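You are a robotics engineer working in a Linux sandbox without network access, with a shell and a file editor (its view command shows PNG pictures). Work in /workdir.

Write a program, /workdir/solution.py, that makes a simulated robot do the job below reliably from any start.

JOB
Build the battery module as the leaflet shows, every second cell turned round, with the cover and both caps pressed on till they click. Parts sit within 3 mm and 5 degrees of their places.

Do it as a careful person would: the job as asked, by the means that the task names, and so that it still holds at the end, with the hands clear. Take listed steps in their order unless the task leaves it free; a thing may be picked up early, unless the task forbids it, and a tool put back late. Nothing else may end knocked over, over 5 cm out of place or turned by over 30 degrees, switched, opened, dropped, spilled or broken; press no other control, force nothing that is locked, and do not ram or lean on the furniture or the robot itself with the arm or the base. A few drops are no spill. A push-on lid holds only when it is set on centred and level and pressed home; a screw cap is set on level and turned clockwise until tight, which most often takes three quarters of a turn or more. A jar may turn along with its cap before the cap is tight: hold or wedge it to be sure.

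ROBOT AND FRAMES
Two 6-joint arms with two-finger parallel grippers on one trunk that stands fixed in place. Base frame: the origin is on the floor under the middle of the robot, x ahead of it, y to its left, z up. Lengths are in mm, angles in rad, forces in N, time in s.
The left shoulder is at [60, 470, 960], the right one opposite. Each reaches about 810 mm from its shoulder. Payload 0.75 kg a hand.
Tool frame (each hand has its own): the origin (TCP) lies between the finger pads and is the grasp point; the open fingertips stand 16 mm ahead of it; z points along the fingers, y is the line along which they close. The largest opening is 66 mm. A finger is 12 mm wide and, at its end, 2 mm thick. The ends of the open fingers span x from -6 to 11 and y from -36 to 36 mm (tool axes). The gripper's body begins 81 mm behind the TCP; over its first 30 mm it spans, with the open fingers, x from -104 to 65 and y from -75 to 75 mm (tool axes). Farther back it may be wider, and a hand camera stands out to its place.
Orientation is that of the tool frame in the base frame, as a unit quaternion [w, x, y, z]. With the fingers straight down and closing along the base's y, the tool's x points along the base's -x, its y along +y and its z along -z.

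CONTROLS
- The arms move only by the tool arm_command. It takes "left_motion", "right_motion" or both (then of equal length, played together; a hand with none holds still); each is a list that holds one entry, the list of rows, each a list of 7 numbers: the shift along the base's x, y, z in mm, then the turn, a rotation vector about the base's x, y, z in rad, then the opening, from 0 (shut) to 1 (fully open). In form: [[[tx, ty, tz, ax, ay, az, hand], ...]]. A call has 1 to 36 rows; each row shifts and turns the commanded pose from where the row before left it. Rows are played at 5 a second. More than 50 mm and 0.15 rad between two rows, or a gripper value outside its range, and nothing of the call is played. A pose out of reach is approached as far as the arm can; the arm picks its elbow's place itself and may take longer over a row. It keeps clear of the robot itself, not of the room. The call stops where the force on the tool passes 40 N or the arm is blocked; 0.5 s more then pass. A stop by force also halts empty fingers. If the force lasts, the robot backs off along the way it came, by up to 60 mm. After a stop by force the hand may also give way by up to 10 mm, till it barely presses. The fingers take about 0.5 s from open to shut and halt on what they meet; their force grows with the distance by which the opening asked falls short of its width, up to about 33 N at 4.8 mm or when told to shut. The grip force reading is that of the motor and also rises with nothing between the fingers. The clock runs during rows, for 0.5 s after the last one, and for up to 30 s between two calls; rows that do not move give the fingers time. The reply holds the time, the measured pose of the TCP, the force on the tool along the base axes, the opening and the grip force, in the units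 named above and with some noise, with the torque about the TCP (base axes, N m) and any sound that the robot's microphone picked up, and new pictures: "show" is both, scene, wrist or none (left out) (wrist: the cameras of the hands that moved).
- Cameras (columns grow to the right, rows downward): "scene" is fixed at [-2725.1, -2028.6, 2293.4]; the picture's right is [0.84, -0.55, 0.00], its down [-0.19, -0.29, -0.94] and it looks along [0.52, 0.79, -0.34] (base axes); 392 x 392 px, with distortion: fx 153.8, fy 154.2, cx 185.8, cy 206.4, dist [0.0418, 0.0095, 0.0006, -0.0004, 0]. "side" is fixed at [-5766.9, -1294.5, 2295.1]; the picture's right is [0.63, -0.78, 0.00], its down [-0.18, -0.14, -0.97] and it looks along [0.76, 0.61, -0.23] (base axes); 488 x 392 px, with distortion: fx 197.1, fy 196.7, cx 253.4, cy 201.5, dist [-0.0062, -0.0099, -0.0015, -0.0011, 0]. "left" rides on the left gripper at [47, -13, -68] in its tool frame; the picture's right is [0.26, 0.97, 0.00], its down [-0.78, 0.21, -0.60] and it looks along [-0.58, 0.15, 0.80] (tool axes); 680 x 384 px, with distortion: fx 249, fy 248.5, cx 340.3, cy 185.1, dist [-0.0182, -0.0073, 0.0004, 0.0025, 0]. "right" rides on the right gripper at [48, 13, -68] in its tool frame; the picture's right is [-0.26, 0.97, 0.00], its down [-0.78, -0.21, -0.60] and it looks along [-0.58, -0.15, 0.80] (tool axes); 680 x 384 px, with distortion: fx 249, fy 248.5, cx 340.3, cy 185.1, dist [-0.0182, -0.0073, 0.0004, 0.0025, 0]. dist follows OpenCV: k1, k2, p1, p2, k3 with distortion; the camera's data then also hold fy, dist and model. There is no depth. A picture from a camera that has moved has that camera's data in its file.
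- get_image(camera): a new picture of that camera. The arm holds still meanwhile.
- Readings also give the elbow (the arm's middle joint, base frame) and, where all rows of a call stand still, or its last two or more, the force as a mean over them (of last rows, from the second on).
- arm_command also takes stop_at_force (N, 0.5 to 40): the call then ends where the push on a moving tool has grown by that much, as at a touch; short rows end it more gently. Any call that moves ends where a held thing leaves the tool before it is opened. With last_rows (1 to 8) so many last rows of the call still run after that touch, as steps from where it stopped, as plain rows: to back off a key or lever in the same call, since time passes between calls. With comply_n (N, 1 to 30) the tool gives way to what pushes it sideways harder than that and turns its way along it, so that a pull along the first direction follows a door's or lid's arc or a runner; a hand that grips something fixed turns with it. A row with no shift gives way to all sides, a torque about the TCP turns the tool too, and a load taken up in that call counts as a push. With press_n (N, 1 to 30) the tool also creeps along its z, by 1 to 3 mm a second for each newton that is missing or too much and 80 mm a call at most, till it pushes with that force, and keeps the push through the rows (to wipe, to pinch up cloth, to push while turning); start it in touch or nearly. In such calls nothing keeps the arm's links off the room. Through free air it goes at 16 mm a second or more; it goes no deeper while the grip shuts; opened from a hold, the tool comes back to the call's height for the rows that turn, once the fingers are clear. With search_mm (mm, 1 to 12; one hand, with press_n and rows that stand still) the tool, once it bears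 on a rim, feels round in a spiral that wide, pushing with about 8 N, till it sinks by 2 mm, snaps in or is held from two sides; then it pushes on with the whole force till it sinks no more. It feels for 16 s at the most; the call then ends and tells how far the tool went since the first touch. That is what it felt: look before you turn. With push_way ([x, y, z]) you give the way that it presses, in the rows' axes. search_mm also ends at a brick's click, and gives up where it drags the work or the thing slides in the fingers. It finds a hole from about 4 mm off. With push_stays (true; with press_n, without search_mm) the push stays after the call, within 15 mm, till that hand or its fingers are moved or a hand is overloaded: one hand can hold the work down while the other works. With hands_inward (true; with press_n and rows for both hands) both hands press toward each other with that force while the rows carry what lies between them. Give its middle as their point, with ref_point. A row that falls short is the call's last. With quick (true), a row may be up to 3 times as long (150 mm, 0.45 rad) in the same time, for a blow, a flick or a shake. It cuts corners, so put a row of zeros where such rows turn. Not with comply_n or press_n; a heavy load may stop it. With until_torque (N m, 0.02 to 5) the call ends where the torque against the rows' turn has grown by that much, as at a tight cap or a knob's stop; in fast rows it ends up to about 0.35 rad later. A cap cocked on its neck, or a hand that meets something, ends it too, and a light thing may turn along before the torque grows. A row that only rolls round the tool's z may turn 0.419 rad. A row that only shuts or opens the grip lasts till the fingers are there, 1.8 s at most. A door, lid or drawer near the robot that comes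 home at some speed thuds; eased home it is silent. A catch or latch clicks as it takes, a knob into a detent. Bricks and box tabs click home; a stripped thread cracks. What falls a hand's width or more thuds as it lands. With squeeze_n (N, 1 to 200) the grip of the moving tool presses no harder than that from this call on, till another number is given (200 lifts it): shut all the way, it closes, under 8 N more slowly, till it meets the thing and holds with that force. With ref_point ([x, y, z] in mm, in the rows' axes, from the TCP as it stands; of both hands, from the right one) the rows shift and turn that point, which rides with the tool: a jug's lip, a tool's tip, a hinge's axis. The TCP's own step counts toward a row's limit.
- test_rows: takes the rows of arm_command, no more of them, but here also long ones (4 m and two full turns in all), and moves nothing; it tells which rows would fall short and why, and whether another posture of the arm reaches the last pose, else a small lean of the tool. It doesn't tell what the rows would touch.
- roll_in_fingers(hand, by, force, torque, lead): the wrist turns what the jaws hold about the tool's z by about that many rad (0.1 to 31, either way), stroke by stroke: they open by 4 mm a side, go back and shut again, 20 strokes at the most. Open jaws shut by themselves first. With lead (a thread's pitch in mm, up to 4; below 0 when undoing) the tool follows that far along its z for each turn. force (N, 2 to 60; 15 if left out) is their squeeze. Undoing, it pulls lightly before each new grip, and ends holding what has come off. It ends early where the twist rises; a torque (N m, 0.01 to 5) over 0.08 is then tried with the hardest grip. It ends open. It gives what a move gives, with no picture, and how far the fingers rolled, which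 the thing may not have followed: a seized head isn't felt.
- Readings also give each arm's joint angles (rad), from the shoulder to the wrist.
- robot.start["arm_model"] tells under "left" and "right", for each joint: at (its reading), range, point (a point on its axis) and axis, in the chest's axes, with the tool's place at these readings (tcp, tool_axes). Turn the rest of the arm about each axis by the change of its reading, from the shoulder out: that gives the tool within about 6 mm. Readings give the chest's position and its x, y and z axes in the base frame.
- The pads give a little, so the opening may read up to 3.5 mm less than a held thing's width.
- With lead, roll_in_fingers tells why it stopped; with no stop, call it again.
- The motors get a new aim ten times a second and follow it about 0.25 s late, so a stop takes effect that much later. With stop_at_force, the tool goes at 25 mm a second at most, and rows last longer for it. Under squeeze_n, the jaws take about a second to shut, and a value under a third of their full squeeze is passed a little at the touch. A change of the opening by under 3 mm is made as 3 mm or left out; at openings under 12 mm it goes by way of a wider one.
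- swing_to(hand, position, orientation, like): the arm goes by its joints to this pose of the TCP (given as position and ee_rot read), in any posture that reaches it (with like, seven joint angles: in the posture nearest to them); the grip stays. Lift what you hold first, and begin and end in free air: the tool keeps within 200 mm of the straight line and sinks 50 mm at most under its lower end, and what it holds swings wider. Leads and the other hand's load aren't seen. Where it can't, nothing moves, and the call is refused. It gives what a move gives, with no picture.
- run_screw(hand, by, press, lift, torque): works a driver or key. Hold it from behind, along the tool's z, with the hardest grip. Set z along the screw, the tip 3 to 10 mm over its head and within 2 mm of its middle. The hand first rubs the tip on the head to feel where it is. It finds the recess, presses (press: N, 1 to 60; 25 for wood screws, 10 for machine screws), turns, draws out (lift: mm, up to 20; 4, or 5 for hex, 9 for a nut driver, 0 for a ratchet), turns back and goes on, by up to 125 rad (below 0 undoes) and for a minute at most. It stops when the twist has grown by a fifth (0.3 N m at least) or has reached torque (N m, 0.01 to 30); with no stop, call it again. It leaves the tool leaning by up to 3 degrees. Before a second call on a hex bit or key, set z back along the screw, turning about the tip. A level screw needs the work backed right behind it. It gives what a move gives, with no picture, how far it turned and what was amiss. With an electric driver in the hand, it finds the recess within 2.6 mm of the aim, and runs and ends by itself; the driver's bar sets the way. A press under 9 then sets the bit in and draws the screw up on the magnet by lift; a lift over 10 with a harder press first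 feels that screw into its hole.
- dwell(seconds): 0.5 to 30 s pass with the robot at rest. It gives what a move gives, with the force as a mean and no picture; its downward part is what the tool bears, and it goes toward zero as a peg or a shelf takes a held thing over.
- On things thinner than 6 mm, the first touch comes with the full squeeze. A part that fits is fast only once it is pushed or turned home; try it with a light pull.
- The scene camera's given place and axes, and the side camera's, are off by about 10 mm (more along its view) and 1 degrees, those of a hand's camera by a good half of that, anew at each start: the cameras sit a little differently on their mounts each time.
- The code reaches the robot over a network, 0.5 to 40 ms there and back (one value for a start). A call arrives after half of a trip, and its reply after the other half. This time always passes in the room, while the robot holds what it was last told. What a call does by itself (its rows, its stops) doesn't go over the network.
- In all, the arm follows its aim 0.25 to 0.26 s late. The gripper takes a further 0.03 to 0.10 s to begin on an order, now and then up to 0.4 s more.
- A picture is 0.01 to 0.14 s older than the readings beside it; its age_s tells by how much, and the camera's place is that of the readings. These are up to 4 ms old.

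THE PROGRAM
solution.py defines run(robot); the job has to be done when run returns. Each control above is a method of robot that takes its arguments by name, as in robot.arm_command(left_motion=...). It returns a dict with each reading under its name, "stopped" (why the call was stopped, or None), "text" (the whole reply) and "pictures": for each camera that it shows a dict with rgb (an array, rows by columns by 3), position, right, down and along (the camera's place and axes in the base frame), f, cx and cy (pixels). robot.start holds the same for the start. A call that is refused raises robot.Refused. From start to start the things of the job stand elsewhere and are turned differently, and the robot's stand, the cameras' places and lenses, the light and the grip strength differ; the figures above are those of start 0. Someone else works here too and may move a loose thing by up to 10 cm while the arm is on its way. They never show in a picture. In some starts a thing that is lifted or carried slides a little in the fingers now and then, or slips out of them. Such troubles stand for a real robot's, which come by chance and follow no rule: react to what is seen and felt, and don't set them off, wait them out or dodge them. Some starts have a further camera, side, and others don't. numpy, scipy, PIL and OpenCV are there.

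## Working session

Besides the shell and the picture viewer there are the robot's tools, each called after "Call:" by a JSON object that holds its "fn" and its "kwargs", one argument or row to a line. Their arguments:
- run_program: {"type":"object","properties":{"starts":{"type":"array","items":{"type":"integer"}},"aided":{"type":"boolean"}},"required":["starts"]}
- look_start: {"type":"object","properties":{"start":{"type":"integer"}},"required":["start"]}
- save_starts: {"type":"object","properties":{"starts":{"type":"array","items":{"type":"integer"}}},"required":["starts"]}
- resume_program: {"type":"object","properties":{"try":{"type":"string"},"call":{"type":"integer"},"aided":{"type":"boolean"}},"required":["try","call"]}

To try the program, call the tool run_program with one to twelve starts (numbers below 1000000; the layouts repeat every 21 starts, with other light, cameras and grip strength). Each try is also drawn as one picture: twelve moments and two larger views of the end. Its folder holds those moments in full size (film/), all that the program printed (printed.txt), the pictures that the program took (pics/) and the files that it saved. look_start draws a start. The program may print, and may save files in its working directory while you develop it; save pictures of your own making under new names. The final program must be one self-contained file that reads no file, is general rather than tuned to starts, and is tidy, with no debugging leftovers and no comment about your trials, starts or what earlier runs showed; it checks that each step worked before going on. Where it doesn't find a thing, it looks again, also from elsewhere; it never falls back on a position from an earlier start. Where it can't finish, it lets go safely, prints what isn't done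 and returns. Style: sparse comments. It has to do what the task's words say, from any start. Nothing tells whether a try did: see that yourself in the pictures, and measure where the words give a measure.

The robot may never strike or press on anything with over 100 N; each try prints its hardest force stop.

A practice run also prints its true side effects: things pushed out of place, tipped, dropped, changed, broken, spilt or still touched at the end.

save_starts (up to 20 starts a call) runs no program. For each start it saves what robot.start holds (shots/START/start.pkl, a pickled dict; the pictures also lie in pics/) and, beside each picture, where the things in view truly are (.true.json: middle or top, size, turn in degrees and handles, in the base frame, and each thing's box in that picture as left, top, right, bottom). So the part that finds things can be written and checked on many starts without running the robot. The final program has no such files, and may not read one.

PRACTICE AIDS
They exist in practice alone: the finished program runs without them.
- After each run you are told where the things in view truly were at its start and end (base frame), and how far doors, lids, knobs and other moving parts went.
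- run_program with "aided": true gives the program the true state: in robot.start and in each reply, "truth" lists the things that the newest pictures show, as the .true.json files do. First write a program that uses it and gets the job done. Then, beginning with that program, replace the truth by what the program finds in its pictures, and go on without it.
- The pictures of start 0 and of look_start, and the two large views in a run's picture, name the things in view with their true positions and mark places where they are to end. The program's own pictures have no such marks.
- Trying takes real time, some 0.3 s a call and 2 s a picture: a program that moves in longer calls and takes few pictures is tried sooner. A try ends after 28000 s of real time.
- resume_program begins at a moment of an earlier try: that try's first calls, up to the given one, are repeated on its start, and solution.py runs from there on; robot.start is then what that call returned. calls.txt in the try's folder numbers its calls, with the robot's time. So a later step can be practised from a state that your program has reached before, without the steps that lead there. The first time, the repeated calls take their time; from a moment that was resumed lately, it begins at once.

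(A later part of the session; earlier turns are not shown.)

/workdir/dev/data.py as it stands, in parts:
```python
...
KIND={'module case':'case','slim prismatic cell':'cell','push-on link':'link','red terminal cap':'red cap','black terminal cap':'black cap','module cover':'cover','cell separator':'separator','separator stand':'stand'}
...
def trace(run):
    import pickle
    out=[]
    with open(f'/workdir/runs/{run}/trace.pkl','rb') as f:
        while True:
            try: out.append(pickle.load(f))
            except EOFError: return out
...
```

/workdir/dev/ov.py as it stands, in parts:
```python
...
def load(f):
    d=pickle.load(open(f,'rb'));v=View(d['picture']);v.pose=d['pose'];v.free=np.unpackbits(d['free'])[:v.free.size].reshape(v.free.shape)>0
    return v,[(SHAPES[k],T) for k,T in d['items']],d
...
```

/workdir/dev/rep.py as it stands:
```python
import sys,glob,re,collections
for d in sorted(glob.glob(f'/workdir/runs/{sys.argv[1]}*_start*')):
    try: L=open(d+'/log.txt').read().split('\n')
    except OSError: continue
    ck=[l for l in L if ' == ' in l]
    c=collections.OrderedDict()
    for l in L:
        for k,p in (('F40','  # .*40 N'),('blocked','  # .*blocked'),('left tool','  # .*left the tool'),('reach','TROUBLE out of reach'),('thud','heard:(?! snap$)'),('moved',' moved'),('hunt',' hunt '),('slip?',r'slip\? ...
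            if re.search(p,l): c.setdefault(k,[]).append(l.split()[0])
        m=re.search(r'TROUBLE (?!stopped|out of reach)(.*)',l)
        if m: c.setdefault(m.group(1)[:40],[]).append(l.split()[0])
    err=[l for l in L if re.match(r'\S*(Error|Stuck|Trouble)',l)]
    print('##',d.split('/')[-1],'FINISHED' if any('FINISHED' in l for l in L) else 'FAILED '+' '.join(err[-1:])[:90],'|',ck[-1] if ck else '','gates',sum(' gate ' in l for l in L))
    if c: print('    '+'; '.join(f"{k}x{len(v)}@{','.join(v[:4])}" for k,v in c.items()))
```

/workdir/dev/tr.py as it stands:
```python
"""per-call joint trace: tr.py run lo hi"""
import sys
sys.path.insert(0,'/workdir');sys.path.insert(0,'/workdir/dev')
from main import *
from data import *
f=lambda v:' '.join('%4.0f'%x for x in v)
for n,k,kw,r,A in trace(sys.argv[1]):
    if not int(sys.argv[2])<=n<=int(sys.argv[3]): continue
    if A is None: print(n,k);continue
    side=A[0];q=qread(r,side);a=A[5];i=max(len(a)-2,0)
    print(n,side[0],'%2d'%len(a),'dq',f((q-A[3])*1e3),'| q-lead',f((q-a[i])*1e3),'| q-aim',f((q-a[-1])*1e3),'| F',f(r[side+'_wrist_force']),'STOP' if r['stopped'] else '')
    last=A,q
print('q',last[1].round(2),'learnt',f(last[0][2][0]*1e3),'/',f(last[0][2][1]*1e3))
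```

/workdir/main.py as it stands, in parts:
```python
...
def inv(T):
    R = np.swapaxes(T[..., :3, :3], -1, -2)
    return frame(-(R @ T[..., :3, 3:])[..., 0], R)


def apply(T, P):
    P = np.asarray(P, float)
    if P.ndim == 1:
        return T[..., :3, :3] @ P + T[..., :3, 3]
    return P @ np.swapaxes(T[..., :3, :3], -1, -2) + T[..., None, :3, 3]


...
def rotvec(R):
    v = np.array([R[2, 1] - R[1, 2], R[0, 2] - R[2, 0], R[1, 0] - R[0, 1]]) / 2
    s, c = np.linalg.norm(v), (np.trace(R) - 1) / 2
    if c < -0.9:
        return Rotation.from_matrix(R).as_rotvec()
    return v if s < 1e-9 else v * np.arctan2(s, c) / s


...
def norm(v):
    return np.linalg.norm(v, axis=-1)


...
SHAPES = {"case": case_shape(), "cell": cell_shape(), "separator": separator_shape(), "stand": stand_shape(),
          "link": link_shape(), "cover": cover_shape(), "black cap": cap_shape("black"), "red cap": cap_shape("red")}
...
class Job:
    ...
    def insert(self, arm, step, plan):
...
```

Call:
{"fn": "run_program", "kwargs": {
  "starts": [22,25,30,31],
  "aided": true
}}

```text
start 22: the program ran to its end; ended at 398 s after 135 calls; force stops 3, the hardest at 40 N; side effects: pm cell2 is still touched; picture: runs/033_start22/film.png
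truly, at the start (base frame, mm): slim prismatic cell middle [448.0, -62.0, 795.0], turned 31.0 degrees; slim prismatic cell middle [513.0, 94.0, 795.0], turned 57.0 degrees; slim prismatic cell middle [610.0, 181.0, 795.0], turned 83.0 degrees; slim prismatic cell middle [394.0, 146.0, 795.0], turned -175.0 degrees; cell separator middle [480.0, -228.0, 792.0], turned -93.0 degrees; push-on link middle [727.0, -321.0, 748.0], turned 35.0 degrees; cell separator middle [477.0, -288.0, 792.0], turned -93.0 degrees; push-on link middle [567.0, -427.0, 748.0], turned 78.0 degrees; cell separator middle [474.0, -348.0, 792.0], turned -93.0 degrees; push-on link middle [632.0, -469.0, 748.0], turned 59.0 degrees; module cover middle [698.0, -186.0, 765.0], turned 82.0 degrees; black terminal cap middle [644.0, 350.0, 751.0], turned 110.0 degrees; red terminal cap middle [589.0, 379.0, 751.0], turned 125.0 degrees; separator stand middle [477.0, -288.0, 755.0], turned -93.0 degrees; module case middle [555.0, -100.0, 798.0], turned -90.0 degrees
truly, at the end (base frame, mm): slim prismatic cell middle [554.0, -116.0, 801.0], turned -90.0 degrees; slim prismatic cell middle [478.0, 121.0, 830.0], turned 57.0 degrees; slim prismatic cell middle [610.0, 181.0, 795.0], turned 83.0 degrees; slim prismatic cell middle [245.0, -72.0, 754.0], turned -156.0 degrees; cell separator middle [480.0, -228.0, 792.0], turned -93.0 degrees; push-on link middle [727.0, -321.0, 748.0], turned 35.0 degrees; cell separator middle [477.0, -288.0, 792.0], turned -93.0 degrees; push-on link middle [567.0, -427.0, 748.0], turned 78.0 degrees; cell separator middle [474.0, -348.0, 792.0], turned -93.0 degrees; module cover middle [698.0, -186.0, 765.0], turned 82.0 degrees; black terminal cap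 middle [644.0, 350.0, 751.0], turned 110.0 degrees; red terminal cap middle [589.0, 379.0, 751.0], turned 125.0 degrees; module case middle [554.0, -100.0, 798.0], turned -90.0 degrees; separator stand middle [477.0, -288.0, 755.0], turned -93.0 degrees
r/main.py", line 1929, in achieve
    raise Stuck(step.name)
main.Stuck: cell 1

start 25: the program ran to its end; ended at 1681 s after 496 calls; force stops 0; side effects: none; picture: runs/033_start25/film.png
truly, at the start (base frame, mm): slim prismatic cell middle [349.0, -73.0, 795.0], turned 22.0 degrees; slim prismatic cell middle [560.0, 134.0, 795.0], turned -2.0 degrees; slim prismatic cell middle [362.0, 105.0, 795.0], turned 27.0 degrees; slim prismatic cell middle [480.0, 248.0, 795.0], turned -3.0 degrees; cell separator middle [448.0, -280.0, 792.0], turned -83.0 degrees; push-on link middle [742.0, -471.0, 748.0], turned 155.0 degrees; cell separator middle [455.0, -339.0, 792.0], turned -83.0 degrees; push-on link middle [411.0, -167.0, 748.0], turned 173.0 degrees; cell separator middle [463.0, -399.0, 792.0], turned -83.0 degrees; push-on link middle [664.0, -485.0, 748.0], turned -168.0 degrees; module cover middle [645.0, -345.0, 765.0], turned 101.0 degrees; black terminal cap middle [416.0, 285.0, 751.0], turned 76.0 degrees; red terminal cap middle [470.0, 380.0, 751.0], turned 176.0 degrees; module case middle [505.0, -100.0, 798.0], turned -90.0 degrees; separator stand middle [455.0, -339.0, 755.0], turned -83.0 degrees
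truly, at the end (base frame, mm): slim prismatic cell middle [505.0, -51.0, 808.0], turned -90.0 degrees; slim prismatic cell middle [505.0, -150.0, 808.0], turned 90.0 degrees; slim prismatic cell middle [505.0, -117.0, 808.0], turned -90.0 degrees; slim prismatic cell middle [504.0, -84.0, 808.0], turned 90.0 degrees; cell separator middle [506.0, -100.0, 819.0], turned 90.0 degrees; push-on link middle [742.0, -471.0, 748.0], turned 155.0 degrees; cell separator middle [457.0, -339.0, 792.0], turned -83.0 degrees; push-on link middle [411.0, -167.0, 748.0], turned 173.0 degrees; cell separator middle [506.0, -69.0, 819.0], turned 90.0 degrees; push-on link middle [664.0, -485.0, 748.0], turned -168.0 degrees; module cover middle [645.0, -345.0, 765.0], turned 101.0 degrees; black terminal cap middle [416.0, 285.0, 751.0], turned 76.0 degrees; red terminal cap middle [470.0, 380.0, 751.0], turned 176.0 degrees; leaflet middle [815.0, -9.0, 873.0], turned -90.0 degrees; separator stand middle [455.0, -339.0, 755.0], turned -83.0 degrees
n.py", line 1929, in achieve
    raise Stuck(step.name)
main.Stuck: separator 3

start 30: the program ran to its end; ended at 504 s after 167 calls; force stops 0; side effects: none; picture: runs/033_start30/film.png
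truly, at the start (base frame, mm): slim prismatic cell middle [387.0, -185.0, 795.0], turned -148.0 degrees; slim prismatic cell middle [660.0, 72.0, 795.0], turned -156.0 degrees; slim prismatic cell middle [412.0, 144.0, 795.0], turned -114.0 degrees; slim prismatic cell middle [541.0, 115.0, 795.0], turned -76.0 degrees; cell separator middle [509.0, -339.0, 792.0], turned -66.0 degrees; push-on link middle [686.0, -457.0, 748.0], turned -176.0 degrees; cell separator middle [534.0, -394.0, 792.0], turned -66.0 degrees; push-on link middle [749.0, -333.0, 748.0], turned -86.0 degrees; cell separator middle [558.0, -449.0, 792.0], turned -66.0 degrees; push-on link middle [668.0, -212.0, 748.0], turned -75.0 degrees; module cover middle [601.0, -647.0, 765.0], turned 105.0 degrees; black terminal cap middle [634.0, 217.0, 751.0], turned -141.0 degrees; red terminal cap middle [476.0, 381.0, 751.0], turned -167.0 degrees; module case middle [555.0, -150.0, 798.0], turned -90.0 degrees; separator stand middle [534.0, -394.0, 755.0], turned -66.0 degrees
truly, at the end (base frame, mm): slim prismatic cell middle [554.0, -100.0, 808.0], turned -90.0 degrees; slim prismatic cell middle [660.0, 72.0, 795.0], turned -156.0 degrees; slim prismatic cell middle [555.0, -166.0, 808.0], turned -90.0 degrees; slim prismatic cell middle [418.0, -217.0, 796.0], turned -180.0 degrees; cell separator middle [509.0, -339.0, 792.0], turned -66.0 degrees; cell separator middle [534.0, -394.0, 792.0], turned -66.0 degrees; push-on link middle [749.0, -333.0, 748.0], turned -86.0 degrees; cell separator middle [558.0, -449.0, 792.0], turned -66.0 degrees; push-on link middle [668.0, -212.0, 748.0], turned -75.0 degrees; module cover middle [601.0, -647.0, 765.0], turned 105.0 degrees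; black terminal cap middle [634.0, 217.0, 751.0], turned -141.0 degrees; red terminal cap middle [476.0, 381.0, 751.0], turned -167.0 degrees; module case middle [554.0, -150.0, 798.0], turned -90.0 degrees; separator stand middle [534.0, -394.0, 755.0], turned -66.0 degrees
r/main.py", line 1929, in achieve
    raise Stuck(step.name)
main.Stuck: cell 2

start 31: the program ran to its end; ended at 566 s after 164 calls; force stops 1, the hardest at 40 N; side effects: pm cell3 is still touched; picture: runs/033_start31/film.png
truly, at the start (base frame, mm): slim prismatic cell middle [501.0, 123.0, 795.0], turned -8.0 degrees; slim prismatic cell middle [621.0, 133.0, 795.0], turned -9.0 degrees; slim prismatic cell middle [625.0, 215.0, 795.0], turned -91.0 degrees; slim prismatic cell middle [465.0, 273.0, 795.0], turned 53.0 degrees; cell separator middle [533.0, -227.0, 792.0], turned -99.0 degrees; push-on link middle [502.0, -35.0, 748.0], turned 71.0 degrees; cell separator middle [524.0, -287.0, 792.0], turned -99.0 degrees; push-on link middle [655.0, -172.0, 748.0], turned -142.0 degrees; cell separator middle [514.0, -346.0, 792.0], turned -99.0 degrees; push-on link middle [545.0, -443.0, 748.0], turned 177.0 degrees; module cover middle [754.0, -366.0, 765.0], turned 158.0 degrees; black terminal cap middle [521.0, 395.0, 751.0], turned 176.0 degrees; red terminal cap middle [478.0, 361.0, 751.0], turned -82.0 degrees; module case middle [605.0, -50.0, 798.0], turned -90.0 degrees
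truly, at the end (base frame, mm): slim prismatic cell middle [605.0, -66.0, 808.0], turned -90.0 degrees; slim prismatic cell middle [621.0, 133.0, 795.0], turned -9.0 degrees; slim prismatic cell middle [389.0, -235.0, 804.0], turned 3.0 degrees; slim prismatic cell middle [604.0, 0.0, 808.0], turned -90.0 degrees; cell separator middle [533.0, -227.0, 792.0], turned -99.0 degrees; push-on link middle [502.0, -35.0, 748.0], turned 71.0 degrees; cell separator middle [524.0, -287.0, 792.0], turned -99.0 degrees; push-on link middle [655.0, -172.0, 748.0], turned -142.0 degrees; cell separator middle [514.0, -346.0, 792.0], turned -99.0 degrees; module cover middle [754.0, -366.0, 765.0], turned 158.0 degrees; black terminal cap middle [521.0, 395.0, 751.0], turned 176.0 degrees; red terminal cap middle [478.0, 361.0, 751.0], turned -82.0 degrees; separator stand middle [524.0, -287.0, 755.0], turned -99.0 degrees; module case middle [604.0, -50.0, 798.0], turned -90.0 degrees
r/main.py", line 1929, in achieve
    raise Stuck(step.name)
main.Stuck: cell 2
```

```bash
cd /workdir; python3 dev/rep.py 033; grep -v -e ' grip ' -e 'at pick' -e ' width ' -e '== ' runs/033_start22/log.txt | cut -c1-170 | head -50
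```

```text
## 033_start22 FAILED main.Stuck: cell 1 | 124 == cell 1 t=364 cpu=64 gates 10
    slip?x1@92; the cell does not go inx1@92; blockedx1@93; F40x3@95,97,99; setdownx1@112; left toolx1@124
## 033_start25 FAILED main.Stuck: separator 3 | 467 == separator 3 t=1579 cpu=99 gates 16
    setdownx3@83,97,138; slip?x1@136; left toolx1@171; inspectx4@201,203,226,228; huntx140@230,232,232,232; no separator foundx10@248,268,292,314
## 033_start30 FAILED main.Stuck: cell 2 | 163 == above t=497 cpu=48 gates 6
    setdownx6@61,109,124,136
## 033_start31 FAILED main.Stuck: cell 2 | 164 == cell 2 t=566 cpu=67 gates 8
    setdownx3@31,101,147; the cell does not show clearlyx1@39; slip?x6@161,161,162,162; the cell does not show in the fingersx2@161,162; F40x1@164; no way to place the cellx4@164,164,164,164
22 lacking [] [array([830., -90., 740.])]
22 pick cell 1 right (447.8 -59.4 740.0) cost 4.3 0 0 8 30 True tilt 50 28.00 over 1.0 q2 1.11
28 draw in [2, 30, 2, 9] aside 0.00 (0.9 1.1) (0.7 1.4)
29 drawn [0.1 0.5 1.0 | 0.1 -0.1 -0.0] (-1.2 -0.7 -6.2)
30 place cell 1 (554.5 -48.4 753.0) cost 2.6 14 True over 1.9 q2 1.00
34 gate 95 (0.0 0.0) True [-1.3 -0.3 98.1 | -0.2 0.4 -0.1] [-1.8 -0.7 86.3 | -1.0 0.8 0.5] (-5.4 -6.8 -7.6)
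36 gate 56 (0.0 0.0) True [0.1 0.5 59.9 | -0.1 0.2 0.2] [-0.0 -1.6 52.2 | -0.5 0.5 -0.0] (7.5 9.5 -4.2)
40 gate 18 (0.0 0.0) True [0.5 0.1 19.8 | -0.5 0.0 0.3] [0.4 1.0 17.9 | -0.4 0.2 0.3] (-4.0 -6.1 -5.4)
44 gate 18 (-0.0 -0.5) True [0.7 -1.1 21.2 | -0.7 0.2 -0.4] [-0.0 0.7 18.3 | -0.6 0.3 -0.2] (1.1 -0.7 -5.3)
48 gate 18 (-0.5 -1.0) True [-0.4 -0.8 20.3 | -1.0 0.7 -0.0] [-0.9 -0.8 18.9 | -1.1 0.7 -0.2] (-0.9 -2.0 -5.1)
57 gate 18 (-0.5 2.0) False [0.1 0.5 21.6 | -0.6 0.6 -0.1] [0.9 0.8 18.3 | -0.7 0.3 -0.1] (5.9 3.4 -3.0)
66 gate 18 (-0.5 2.5) False [1.8 0.8 21.1 | -0.8 0.4 -0.3] [2.1 0.7 19.1 | -0.8 0.3 -0.3] (0.1 -5.0 -3.2)
75 gate 18 (-0.5 2.5) False [0.8 0.7 19.5 | -0.9 0.4 0.0] [1.2 0.8 18.9 | -0.8 0.3 0.0] (10.0 8.4 -2.7)
82 gate 18 (0.0 -2.5) True [0.2 -1.7 20.9 | -2.3 -0.3 0.0] [-0.3 -1.7 20.9 | -2.3 -0.1 -0.0] (1.6 0.5 -4.2)
91 gate 18 (-1.0 3.0) False [1.3 -0.1 20.5 | -1.9 0.0 -0.3] [1.3 -0.1 20.5 | -1.9 0.0 -0.4] (4.1 2.4 -2.6)
92 slip? 0.54 0.71
92 TROUBLE the cell does not go in
92 draw in [2, 30, 6, 17] aside -0.55 (0.9 1.0) (0.6 1.6)
93   # arm_command stopped in row 23 (right hand): the arm was blocked; the commanded pose is now the measured one
93 TROUBLE stopped in row 23 (right hand): the arm was blocked; the commanded pose is now the measured one
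93 pick cell 1 left (393.4 148.9 740.0) cost 6.7 0 0 8 30 False tilt 10 28.00 over 0.0 q2 1.43
95   # arm_command stopped in row 5 (right hand): the force on the tool passed its limit at 40 N (the readings are from after the stop); the commanded pose is now the mea
95 TROUBLE stopped in row 5 (right hand): the force on the tool passed its limit at 40 N (the readings are from
95 pick cell 1 left (393.4 148.9 740.0) cost 6.7 0 0 8 30 False tilt 10 28.00 over 0.0 q2 1.43
97   # arm_command stopped in row 5 (right hand): the force on the tool passed its limit at 40 N (the readings are from after the stop); the commanded pose is now the mea
97 TROUBLE stopped in row 5 (right hand): the force on the tool passed its limit at 40 N (the readings are from
97 pick cell 1 left (393.4 148.9 740.0) cost 6.7 0 0 8 30 False tilt 10 28.00 over 0.0 q2 1.43
99   # arm_command stopped in row 5 (right hand): the force on the tool passed its limit at 40 N (the readings are from after the stop); the commanded pose is now the mea
99 TROUBLE stopped in row 5 (right hand): the force on the tool passed its limit at 40 N (the readings are from
99 pick cell 1 left (393.4 148.9 740.0) cost 6.7 0 0 8 30 False tilt 10 28.00 over 0.0 q2 1.43
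108 place cell 1 (295.0 0.0 740.0) cost 6.6 0 False over 0.0 q2 1.36
112 set down [295.8 -5.0 740.5 | -1.0 0.9 135.1]
114 pick cell 1 right (295.8 -5.0 740.0) cost 3.6 0 0 8 30 True tilt 50 28.00 over 0.0 q2 1.43
124   # arm_command stopped in row 9 (right hand): the held thing left the tool; the commanded pose is now the measured one
124 TROUBLE stopped in row 9 (right hand): the held thing left the tool; the commanded pose is now the measured 
124 pick cell 1 left (512.5 97.0 740.0) cost 7.4 0 0 8 30 False tilt 25 28.00 over 0.8 q2 1.35
133 draw in [2, 30, 2, 8] aside 0.00 (0.7 1.4) (0.5 1.6)
134 drawn [-1.1 1.5 -2.8 | 0.2 0.2 -0.2] (0.2 -0.3 -5.2)
135 Traceback (most recent call last):
  File "solution.py", line 10, in run
    if not step.done: job.achieve(step)
                      ~~~~~~~~~~~^^^^^^
  File "/workdir/main.py", line 1929, in achieve
    raise Stuck(step.name)
main.Stuck: cell 1
```

```bash
cd /workdir; grep -n ' grip ' runs/033_start22/log.txt | head -12| cut -c1-120; ls runs/033_start22/ov | sed -n 1,20p | tr '\n' ' '; python3 - <<'E'
from PIL import Image
import glob
fs=[sorted(glob.glob(f'/workdir/runs/033_start22/ov/{n:04d}_*.jpg'))[0] for n in (41,92)]
ims=[Image.open(f) for f in fs];W,H=ims[0].size
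o=Image.new('RGB',(W,H*2))
for i,m in enumerate(ims): o.paste(m,(0,i*H))
o.save('/tmp/m.png')
E
```

```text
8:30 grip 0.73 322 [1.0 1.3 0.9 | 1.0 -0.3 0.2] 27.70
12:32 grip 0.74 311 [-0.1 -0.1 -0.0 | -0.0 0.0 -0.0] 27.70
16:41 grip 0.68 263 [0.6 -0.2 -0.0 | -0.0 -0.3 0.1] 27.70
18:45 grip 0.62 252 [0.6 0.1 -0.0 | 0.1 -0.3 0.2] 27.70
20:49 grip 0.54 209 [1.2 0.1 -0.0 | 0.1 -0.5 0.3] 27.70
22:58 grip 0.56 216 [-0.2 0.1 0.0 | 0.0 -0.1 -0.2] 27.70
24:67 grip 0.57 221 [0.1 0.3 -0.1 | 0.1 -0.0 0.5] 27.70
26:76 grip 0.59 237 [-0.2 -0.4 0.0 | -0.2 -0.0 -0.3] 27.70
28:83 grip 0.58 233 [0.1 -0.1 -0.0 | -0.1 -0.1 -0.2] 27.70
31:92 grip 0.71 300 [0.3 -0.1 -0.3 | -0.1 -0.5 0.0] 27.70
53:108 grip 0.93 559 [-1.5 1.3 0.7 | 0.9 0.8 -0.1] 27.70
57:110 grip 0.93 558 [0.0 -0.0 -0.0 | 0.0 -0.0 0.0] 27.70
0024_see.jpg 0024_see.pkl 0030_grip.jpg 0030_grip.pkl 0032_grip.jpg 0032_grip.pkl 0032_see.jpg 0032_see.pkl 0041_grip.jpg 0041_grip.pkl 0045_grip.jpg 0045_grip.pkl 0049_grip.jpg 0049_grip.pkl 0058_grip.jpg 0058_grip.pkl 0067_grip.jpg 0067_grip.pkl 0076_grip.jpg 0076_grip.pkl 
```

View /tmp/m.png

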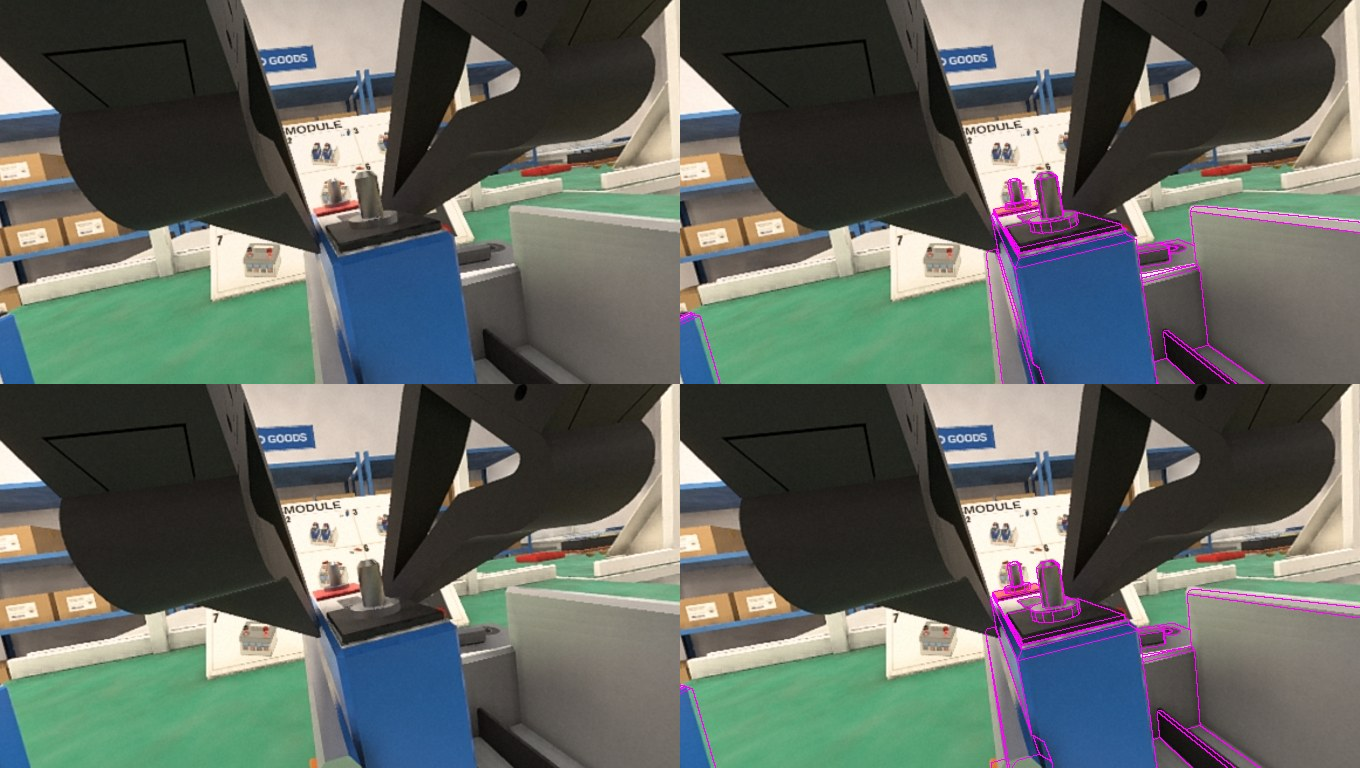

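```bash
cd /workdir; python3 - <<'E'
import sys;sys.path.insert(0,'dev')
from data import *
for f in sorted(glob.glob('runs/033_start22/ov/00[3-9]*_grip.pkl')):
    d=pickle.load(open(f,'rb'));T=d['pose']@d['items'][0][1];C=[d['pose']@t for k,t in d['items'] if k=='case'][0]
    c=[t for t in d['truth'] if 'case' in t['name']];m=min([t for t in d['truth'] if 'prismatic' in t['name']],key=lambda t:norm(t['centre'][:2]-T[:2,3]))
    print(f[-13:-9],'est mid',apply(inv(C)@T,(0,0,55.4)),np.degrees(rotvec((inv(C)@T)[:3,:3])),'true',np.array(m['centre'])-(c[0]['centre'][:2]+[748] if c else 0),m['yaw'],m['size'],m['foot_top_z'])
print(m)
E
```

```text
0030 est mid [-149.15   14.47   92.64] [  0.92   1.02 121.4 ] true [-148.   14.   92.] 31.0 [28.0, 90.0, 111.0] [784.0, 896.0]
0032 est mid [ -0.48  50.19 173.71] [-0.03  0.2  -0.09] true [ -1.  50. 173.] -90.0 [28.0, 90.0, 111.0] [865.0, 977.0]
0041 est mid [ 1.99 50.77 83.39] [-0.68  0.17  0.03] true [ 1. 50. 82.] -90.0 [28.0, 90.0, 111.0] [774.0, 887.0]
0045 est mid [ 0.66 50.52 81.34] [-0.89  0.22 -0.12] true [ 0. 50. 81.] -90.0 [28.0, 90.0, 111.0] [773.0, 885.0]
0049 est mid [ 0.79 49.78 82.08] [-1.16  0.38 -0.02] true [-1. 49. 81.] -90.0 [28.0, 90.0, 111.0] [773.0, 885.0]
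0058 est mid [ 0.36 50.85 81.3 ] [-1.19  0.5  -0.36] true [-1. 50. 81.] -90.0 [28.0, 90.0, 111.0] [773.0, 885.0]
0067 est mid [ 1.12 50.64 80.62] [-1.17  0.47  0.08] true [ 0. 50. 80.] -90.0 [28.0, 90.0, 111.0] [772.0, 884.0]
0076 est mid [ 0.28 50.56 82.53] [-1.6   0.43 -0.39] true [-1. 50. 82.] -90.0 [28.0, 90.0, 111.0] [774.0, 886.0]
0083 est mid [-0.39 49.34 82.59] [-2.8  -0.19 -0.32] true [ 0. 49. 82.] -90.0 [28.0, 90.0, 111.0] [773.0, 886.0]
0092 est mid [ 1.02 51.2  80.68] [-2.13 -0.41 -0.36] true [ 1. 49. 80.] -90.0 [28.0, 90.0, 111.0] [771.0, 884.0]
{'name': 'slim prismatic cell', 'centre': [555.0, -50.0, 828.0], 'size': [28.0, 90.0, 111.0], 'yaw': -90.0, 'tilt': 3, 'foot_top_z': [771.0, 884.0]}
```

```bash
cd /workdir; cat > dev/gt.py <<'E'
"""held part: estimate against truth at each grip snapshot. gt.py run [kind]"""
import sys;sys.path.insert(0,'/workdir/dev')
from data import *
for f in sorted(glob.glob(f'/workdir/runs/{sys.argv[1]}/ov/*_grip.pkl')):
    d=pickle.load(open(f,'rb'));k=d['items'][0][0];T=d['pose']@d['items'][0][1]
    if len(sys.argv)>2 and k!=sys.argv[2]: continue
    mid=apply(T,SHAPES[k].middle);c=[t for t in d['truth'] if KIND.get(t['name'])==k]
    if not c: print(f[-13:-9],k,'not in truth');continue
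    m=min(c,key=lambda t:norm(t['centre']-mid));R=T[:3,:3]
    print(f[-13:-9],k,'est-true',(mid-m['centre']).round(1),'est lean',np.degrees([-R[1,2],R[0,2]]).round(1),'true tilt',m.get('tilt'),'z',round(mid[2]))
E
python3 dev/gt.py 033_start22 | head -14;python3 dev/gt.py 033_start25 | head -20
```

```text
0030 cell est-true [-1.6  2.4  0.6] est lean [-0.4  1.1] true tilt 1 z 841
0032 cell est-true [0.  2.3 0.7] est lean [-0.   0.2] true tilt 1 z 922
0041 cell est-true [0.4 2.8 1.3] est lean [-0.7  0.2] true tilt 1 z 831
0045 cell est-true [1.1 2.6 0.3] est lean [-0.9  0.2] true tilt 1 z 829
0049 cell est-true [1.2 2.8 1. ] est lean [-1.2  0.4] true tilt 2 z 830
0058 cell est-true [0.8 2.9 0.3] est lean [-1.2  0.5] true tilt 2 z 829
0067 cell est-true [0.5 2.7 0.6] est lean [-1.2  0.5] true tilt 2 z 829
0076 cell est-true [0.7 2.6 0.5] est lean [-1.6  0.4] true tilt 2 z 830
0083 cell est-true [0.  2.4 0.5] est lean [-2.8 -0.2] true tilt 3 z 831
0092 cell est-true [0.4 3.3 0.6] est lean [-2.1 -0.4] true tilt 3 z 829
0108 cell est-true [-1.   3.3  0.7] est lean [ 1.1 -0.4] true tilt 0 z 833
0110 cell est-true [-1.4  2.6  0.3] est lean [-0.1 -0.2] true tilt 0 z 810
0135 cell est-true [-0.8  3.2  0.2] est lean [-0.4  0.2] true tilt 0 z 830
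0028 cell est-true [1.1 1.9 0. ] est lean [-0.3  0.3] true tilt 0 z 834
0031 cell est-true [0.5 2.9 0.3] est lean [-0.2  0. ] true tilt 1 z 921
0054 cell est-true [0.4 2.8 0.4] est lean [0.4 0.8] true tilt 1 z 837
0057 cell est-true [ 0.9  3.6 -0.2] est lean [-0.5 -0.2] true tilt 1 z 923
0080 cell est-true [0.1 3.8 0.5] est lean [0.  0.5] true tilt 0 z 835
0081 cell est-true [-0.1  3.6  1.1] est lean [0.2 0. ] true tilt 1 z 810
0093 cell est-true [-0.1  3.7  0.8] est lean [0.2 0.1] true tilt 0 z 835
0095 cell est-true [0.7 3.1 1.9] est lean [ 0.3 -0.1] true tilt 1 z 810
0107 cell est-true [0.5 2.3 0.1] est lean [ 0.1 -0.3] true tilt 0 z 835
0110 cell est-true [ 0.9  2.4 -0.4] est lean [ 0.  -0.2] true tilt 0 z 923
0134 cell est-true [ 0.5  3.7 -0. ] est lean [-0.2 -0.5] true tilt 0 z 838
0136 cell est-true [0.5 3.5 1.9] est lean [ 0.3 -0.1] true tilt 1 z 805
0149 cell est-true [-0.   2.8  0.3] est lean [-0.3  0.3] true tilt 0 z 836
0150 cell est-true [ 0.2  3.2 -0.5] est lean [-0.3 -0.2] true tilt 1 z 922
0179 separator est-true [ 2.   3.3 -0.3] est lean [-0.2  0. ] true tilt 0 z 834
0183 separator est-true [0.6 2.2 6.1] est lean [-0.5  0.5] true tilt 1 z 915
0213 separator est-true [1.6 3.3 0.6] est lean [-0.2 -0.2] true tilt 0 z 835
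0215 separator est-true [ 0.7  2.9 -0.4] est lean [ 0.1 -0.2] true tilt 0 z 914
```

```bash
cd /workdir; awk '$1>=114 && $1<=124' runs/033_start22/log.txt | cut -c1-150; python3 dev/tr.py 033_start22 121 124; echo; awk '$1>=160 && $1<=232' runs/033_start25/log.txt | cut -c1-150 | head -40; python3 - <<'E'
import sys;sys.path.insert(0,'/workdir/dev')
from data import *
for run,n0 in (('033_start22',124),('033_start25',171)):
    for n,k,kw,r,A in trace(run):
        if n0-2<=n<=n0+1: s=A[0];print(n,len(A[5]),r['clock'],r[s+'_position'],r[s+'_width'],r[s+'_grasp_force'],r['text'].split('\n')[0][:150] if n==n0 else '', [l for l in r['text'].split('\n') if 'heard' in l])
E
```

```text
114 == cell 1 t=337 cpu=62
114 pick cell 1 right (295.8 -5.0 740.0) cost 3.6 0 0 8 30 True tilt 50 28.00 over 0.0 q2 1.43
122 at pick [0.6 0.1 1.0 | 0.4 0.0 -0.1]
123 width 27.70 [1.0 0.1 1.1 | 0.4 0.0 -0.2]
124   # arm_command stopped in row 9 (right hand): the held thing left the tool; the commanded pose is now the measured one
124 TROUBLE stopped in row 9 (right hand): the held thing left the tool; the commanded pose is now the measured 
124 == cell 1 t=364 cpu=64
124 pick cell 1 left (512.5 97.0 740.0) cost 7.4 0 0 8 30 False tilt 25 28.00 over 0.8 q2 1.35
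121 r  8 dq    8   37   -4    8  -12  -30 | q-lead   -6    4   10   -8    5    4 | q-aim    3   27    6   -6    3   -6 | F   -4   -2   -1 
122 r  4 dq   -5   -1    0    1   -4   11 | q-lead    5   26    3   -5    2   -8 | q-aim   -3   26    7   -5   -1    2 | F   -1   -2   -2 
123 r  6 dq    1   -0    0    1   -0    2 | q-lead   -3   26    7   -4   -1    4 | q-aim   -3   26    7   -4   -1    4 | F   -0    0   -0 
124 r 11 dq    0  -96   -5  -20   57   80 | q-lead   -4   44   21   -0   -4   -8 | q-aim   -4   18   15   -5   -0    1 | F   -8   -7   -0 STOP
q [0.79 0.67 1.42 0.95 1.25 1.12] learnt  -10   -1    3    4    2  -10 /    3    0   -0   -1   -1    1

163 placed 0.77 0.37 0.01 0.32 true (0.0 -0.5 0.0)
163 == cell 4 t=516 cpu=41
163 == separator 1 t=516 cpu=41
163 pick separator 1 right (456.8 -336.3 746.0) cost 0.8 0 0 8 30 True tilt 35 3 over 0.0 q2 1.14
169 at pick [0.3 0.1 -0.6 | -0.0 0.1 0.1]
170 width 2.10 [0.3 0.1 -0.1 | -0.1 0.2 0.1]
171   # arm_command stopped in row 6 (right hand): the held thing left the tool; the commanded pose is now the measured one
171 TROUBLE stopped in row 6 (right hand): the held thing left the tool; the commanded pose is now the measured 
171 == separator 1 t=549 cpu=42
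171 pick separator 1 right (464.3 -396.0 746.0) cost 0.8 0 0 8 30 True tilt 35 3 over 0.0 q2 1.19
177 at pick [-0.6 -0.2 0.4 | -0.1 -0.0 0.2]
178 width 2.10 [-0.5 0.1 0.7 | -0.0 -0.0 0.2]
179 grip 1.00 74 [0.4 -0.6 -0.0 | -0.3 -0.1 0.6] 2.10
179 == separator 1 t=568 cpu=43
179 place separator 1 (505.8 -63.7 772.9) cost 0.2 0 True over 0.0 q2 1.09
183 == above t=598 cpu=43
183 grip 0.83 60 [1.0 0.8 -0.2 | 0.2 -0.6 -0.5] 1.80
191 gate 76.50 (0.0 0.0) True [0.2 -0.3 79.3 | -0.0 0.0 -0.2] [1.8 1.2 67.9 | 0.7 -0.7 -0.3] (0.4 -0.9 -2.8)
194 gate 36 (0.0 0.0) True [0.3 0.2 37.5 | 0.2 -0.1 0.1] [1.6 1.0 30.2 | 0.6 -0.5 0.1] (-3.8 -5.5 -2.8)
195 end [-2.0 -1.1 5.9 | 0.0 0.7 0.5] (-4.8 -3.9 2.3)
199 placed 0.00 0.54 0.00 0.10 true (1.0 -2.0 0.0)
199 == separator 1 t=626 cpu=44
201 inspect 0.00 0.66 0.00 0.15 true (1.0 -2.0 0.0)
203 inspect 0.17 0.93 0.02 0.10 true (1.0 -2.0 0.0)
203 == separator 2 t=638 cpu=47
203 pick separator 2 right (449.4 -276.8 746.0) cost 0.5 0 0 8 30 True tilt 25 3 over 0.0 q2 1.25
211 at pick [-0.1 0.0 0.2 | -0.0 0.0 0.1]
212 width 2.10 [-0.1 -0.0 0.3 | -0.0 0.0 0.1]
213 grip 1.00 92 [-0.2 -0.6 0.1 | -0.3 0.0 0.5] 2.10
213 == separator 2 t=660 cpu=48
213 place separator 2 (505.7 -97.3 772.8) cost 0.2 0 True over 0.0 q2 1.09
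215 == above t=673 cpu=48
215 grip 0.99 94 [0.1 -0.4 -0.0 | -0.2 -0.0 0.1] 2.10
217 gate 76.50 (0.0 0.0) True [-0.6 -0.5 78.3 | 0.1 -0.1 0.0] [1.3 1.4 69.6 | 0.8 -0.8 -0.2] (-7.9 -9.9 -4.7)
219 gate 36 (0.0 0.0) True [0.9 0.8 37.8 | 0.3 -0.1 0.0] [2.0 1.5 29.8 | 0.7 -0.6 -0.3] (5.4 4.9 0.4)
220 end [-0.9 -0.9 0.5 | 0.0 0.2 0.1] (-3.6 -5.2 -2.7)
224 placed 0.00 0.17 0.00 -0.02 true (1.0 0.0 0.0)
224 == separator 2 t=692 cpu=50
226 inspect 0.00 0.16 0.00 -0.05 true (1.0 0.0 0.0)
228 inspect 0.16 0.69 0.01 0.30 true (1.0 0.0 0.0)
122 4 359.4 [301.2, -11.7, 835.3] 43.6 0.0  []
123 6 361.4 [300.9, -11.4, 835.4] 27.7 30.7  []
124 11 363.9 [299.5, -11.4, 885.2] 0.0 23.9 clock: 363.9 []Traceback (most recent call last):
  File "<stdin>", line 5, in <module>
TypeError: 'NoneType' object is not subscriptable
```

```bash
cd /workdir; grep -l 'left the tool' runs/*/log.txt | while read f; do n=$(grep -n '  # .*left the tool' $f | cut -d: -f1); for i in $n; do echo "$(dirname $f | cut -c6-) | $(head -$i $f | grep -e ' pick [a-z]' | tail -1 | cut -c1-50) | $(head -$((i-1)) $f | tail -1 | cut -c1-50) | $(sed -n ${i}p $f | cut -c1-50)"; done; done; for d in runs/02[89]* runs/03*; do echo -n "$(basename $d):$(grep -c ' width ' $d/log.txt) "; done; python3 dev/gt.py 033_start31 | tail -4;  awk '$1>=147' runs/033_start31/log.txt | cut -c1-150
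```

```text
028_start24 | 210 pick cell 2 left (469.1 262.2 740.0) cost 18.0 | 217 place cell 2 (395.0 275.0 740.0) cost 18.0 0 F | 219   # arm_command stopped in row 17 (left hand):
032_start25 | 22 pick cell 1 right (349.4 -70.7 740.0) cost 2.6  | 139 grip 0.82 421 [-0.9 -0.3 -0.9 | -0.2 0.5 -0.1] | 140   # arm_command stopped in row 12 (right hand)
032_start25 | 140 pick cell 1 right (362.2 108.2 740.0) cost 5.3 | 149 draw in [2, 30, 2, 17] aside 0.00 (0.9 1.1) (0 | 150   # arm_command stopped in row 26 (right hand)
032_start25 | 355 pick cell 1 right (266.5 -200.0 740.0) cost 2. | 426 gate 56 (0.0 0.0) False [9.8 -1.6 66.2 | -4.0  | 427   # arm_command stopped in row 3 (right hand):
032_start25 | 427 pick cell 1 right (338.3 89.4 740.0) cost 3.8  | 427 pick cell 1 right (338.3 89.4 740.0) cost 3.8  | 429   # arm_command stopped in row 7 (right hand):
033_start22 | 114 pick cell 1 right (295.8 -5.0 740.0) cost 3.6  | 123 width 27.70 [1.0 0.1 1.1 | 0.4 0.0 -0.2] | 124   # arm_command stopped in row 9 (right hand):
033_start25 | 163 pick separator 1 right (456.8 -336.3 746.0) co | 170 width 2.10 [0.3 0.1 -0.1 | -0.1 0.2 0.1] | 171   # arm_command stopped in row 6 (right hand):
028_start21:1 028_start22:1 028_start23:8 028_start24:7 028_start25:13 028_start26:3 029_start22:0 030_start22:0 031_start22:0 032_start22:1 032_start25:7 032_start30:1 032_start31:2 033_start22:4 033_start25:10 033_start30:8 033_start31:6 0159 cell est-true [-2.1 -1.1 -0. ] est lean [ 0.6 -0.8] true tilt 1 z 836
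0161 cell est-true [-2.9 -0.8 -0.8] est lean [30.2 12.5] true tilt 43 z 812
0162 cell est-true [-3.3 -0.1 -0.7] est lean [35.8 -1. ] true tilt 43 z 813
0163 cell est-true [-3.3 -0.9 -0.2] est lean [37.6 -0. ] true tilt 43 z 814
147 set down [372.3 -1.1 741.7 | -0.1 -0.8 -90.2]
149 == cell 2 t=504 cpu=55
149 pick cell 2 right (372.3 -1.1 740.0) cost 6.7 0 0 8 30 True tilt 55 28.00 over 0.0 q2 1.81
157 at pick [-1.1 -1.4 -0.1 | 0.1 -0.1 -0.1]
158 width 27.70 [-1.0 -0.9 0.1 | 0.1 -0.0 -0.2]
159 grip 0.88 530 [-0.3 0.7 0.5 | 0.5 0.3 -0.1] 27.70
159 == cell 2 t=536 cpu=60
159 place cell 2 (345.0 -150.0 740.0) cost 9.5 0 False over 0.0 q2 1.18
161 == above t=551 cpu=61
161 slip? 0.03 0.13
161 slip? 0.13 0.20
161 grip 0.20 87 [56.8 -0.3 10.4 | -0.4 -34.9 0.9] 27.70
161 TROUBLE the cell does not show in the fingers
161 == cell 2 t=551 cpu=62
161 place cell 2 (345.0 -250.0 740.0) cost 9.5 0 False over 0.0 q2 1.44
162 == above t=557 cpu=63
162 slip? 0.04 0.14
162 slip? 0.14 0.28
162 grip 0.28 113 [60.8 -1.3 12.5 | -1.1 -39.0 0.5] 27.70
162 TROUBLE the cell does not show in the fingers
162 == cell 2 t=557 cpu=64
162 place cell 2 (370.0 -250.0 740.0) cost 9.5 0 False over 0.0 q2 1.35
163 == above t=560 cpu=64
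163 slip? 0.05 0.16
163 slip? 0.16 0.48
163 grip 0.48 179 [61.7 -0.3 14.8 | -0.3 -41.6 0.3] 27.70
164   # arm_command stopped in row 25 (right hand): the force on the tool passed its limit at 40 N (the readings are from after the stop); the command
164 TROUBLE stopped in row 25 (right hand): the force on the tool passed its limit at 40 N (the readings are fro
164 == cell 2 t=566 cpu=65
164 TROUBLE no way to place the cell
164 == cell 2 t=566 cpu=66
164 TROUBLE no way to place the cell
164 == cell 2 t=566 cpu=66
164 TROUBLE no way to place the cell
164 == cell 2 t=566 cpu=67
164 TROUBLE no way to place the cell
164 Traceback (most recent call last):
  File "solution.py", line 10, in run
    if not step.done: job.achieve(step)
                      ~~~~~~~~~~~^^^^^^
  File "/workdir/main.py", line 1929, in achieve
    raise Stuck(step.name)
main.Stuck: cell 2
```

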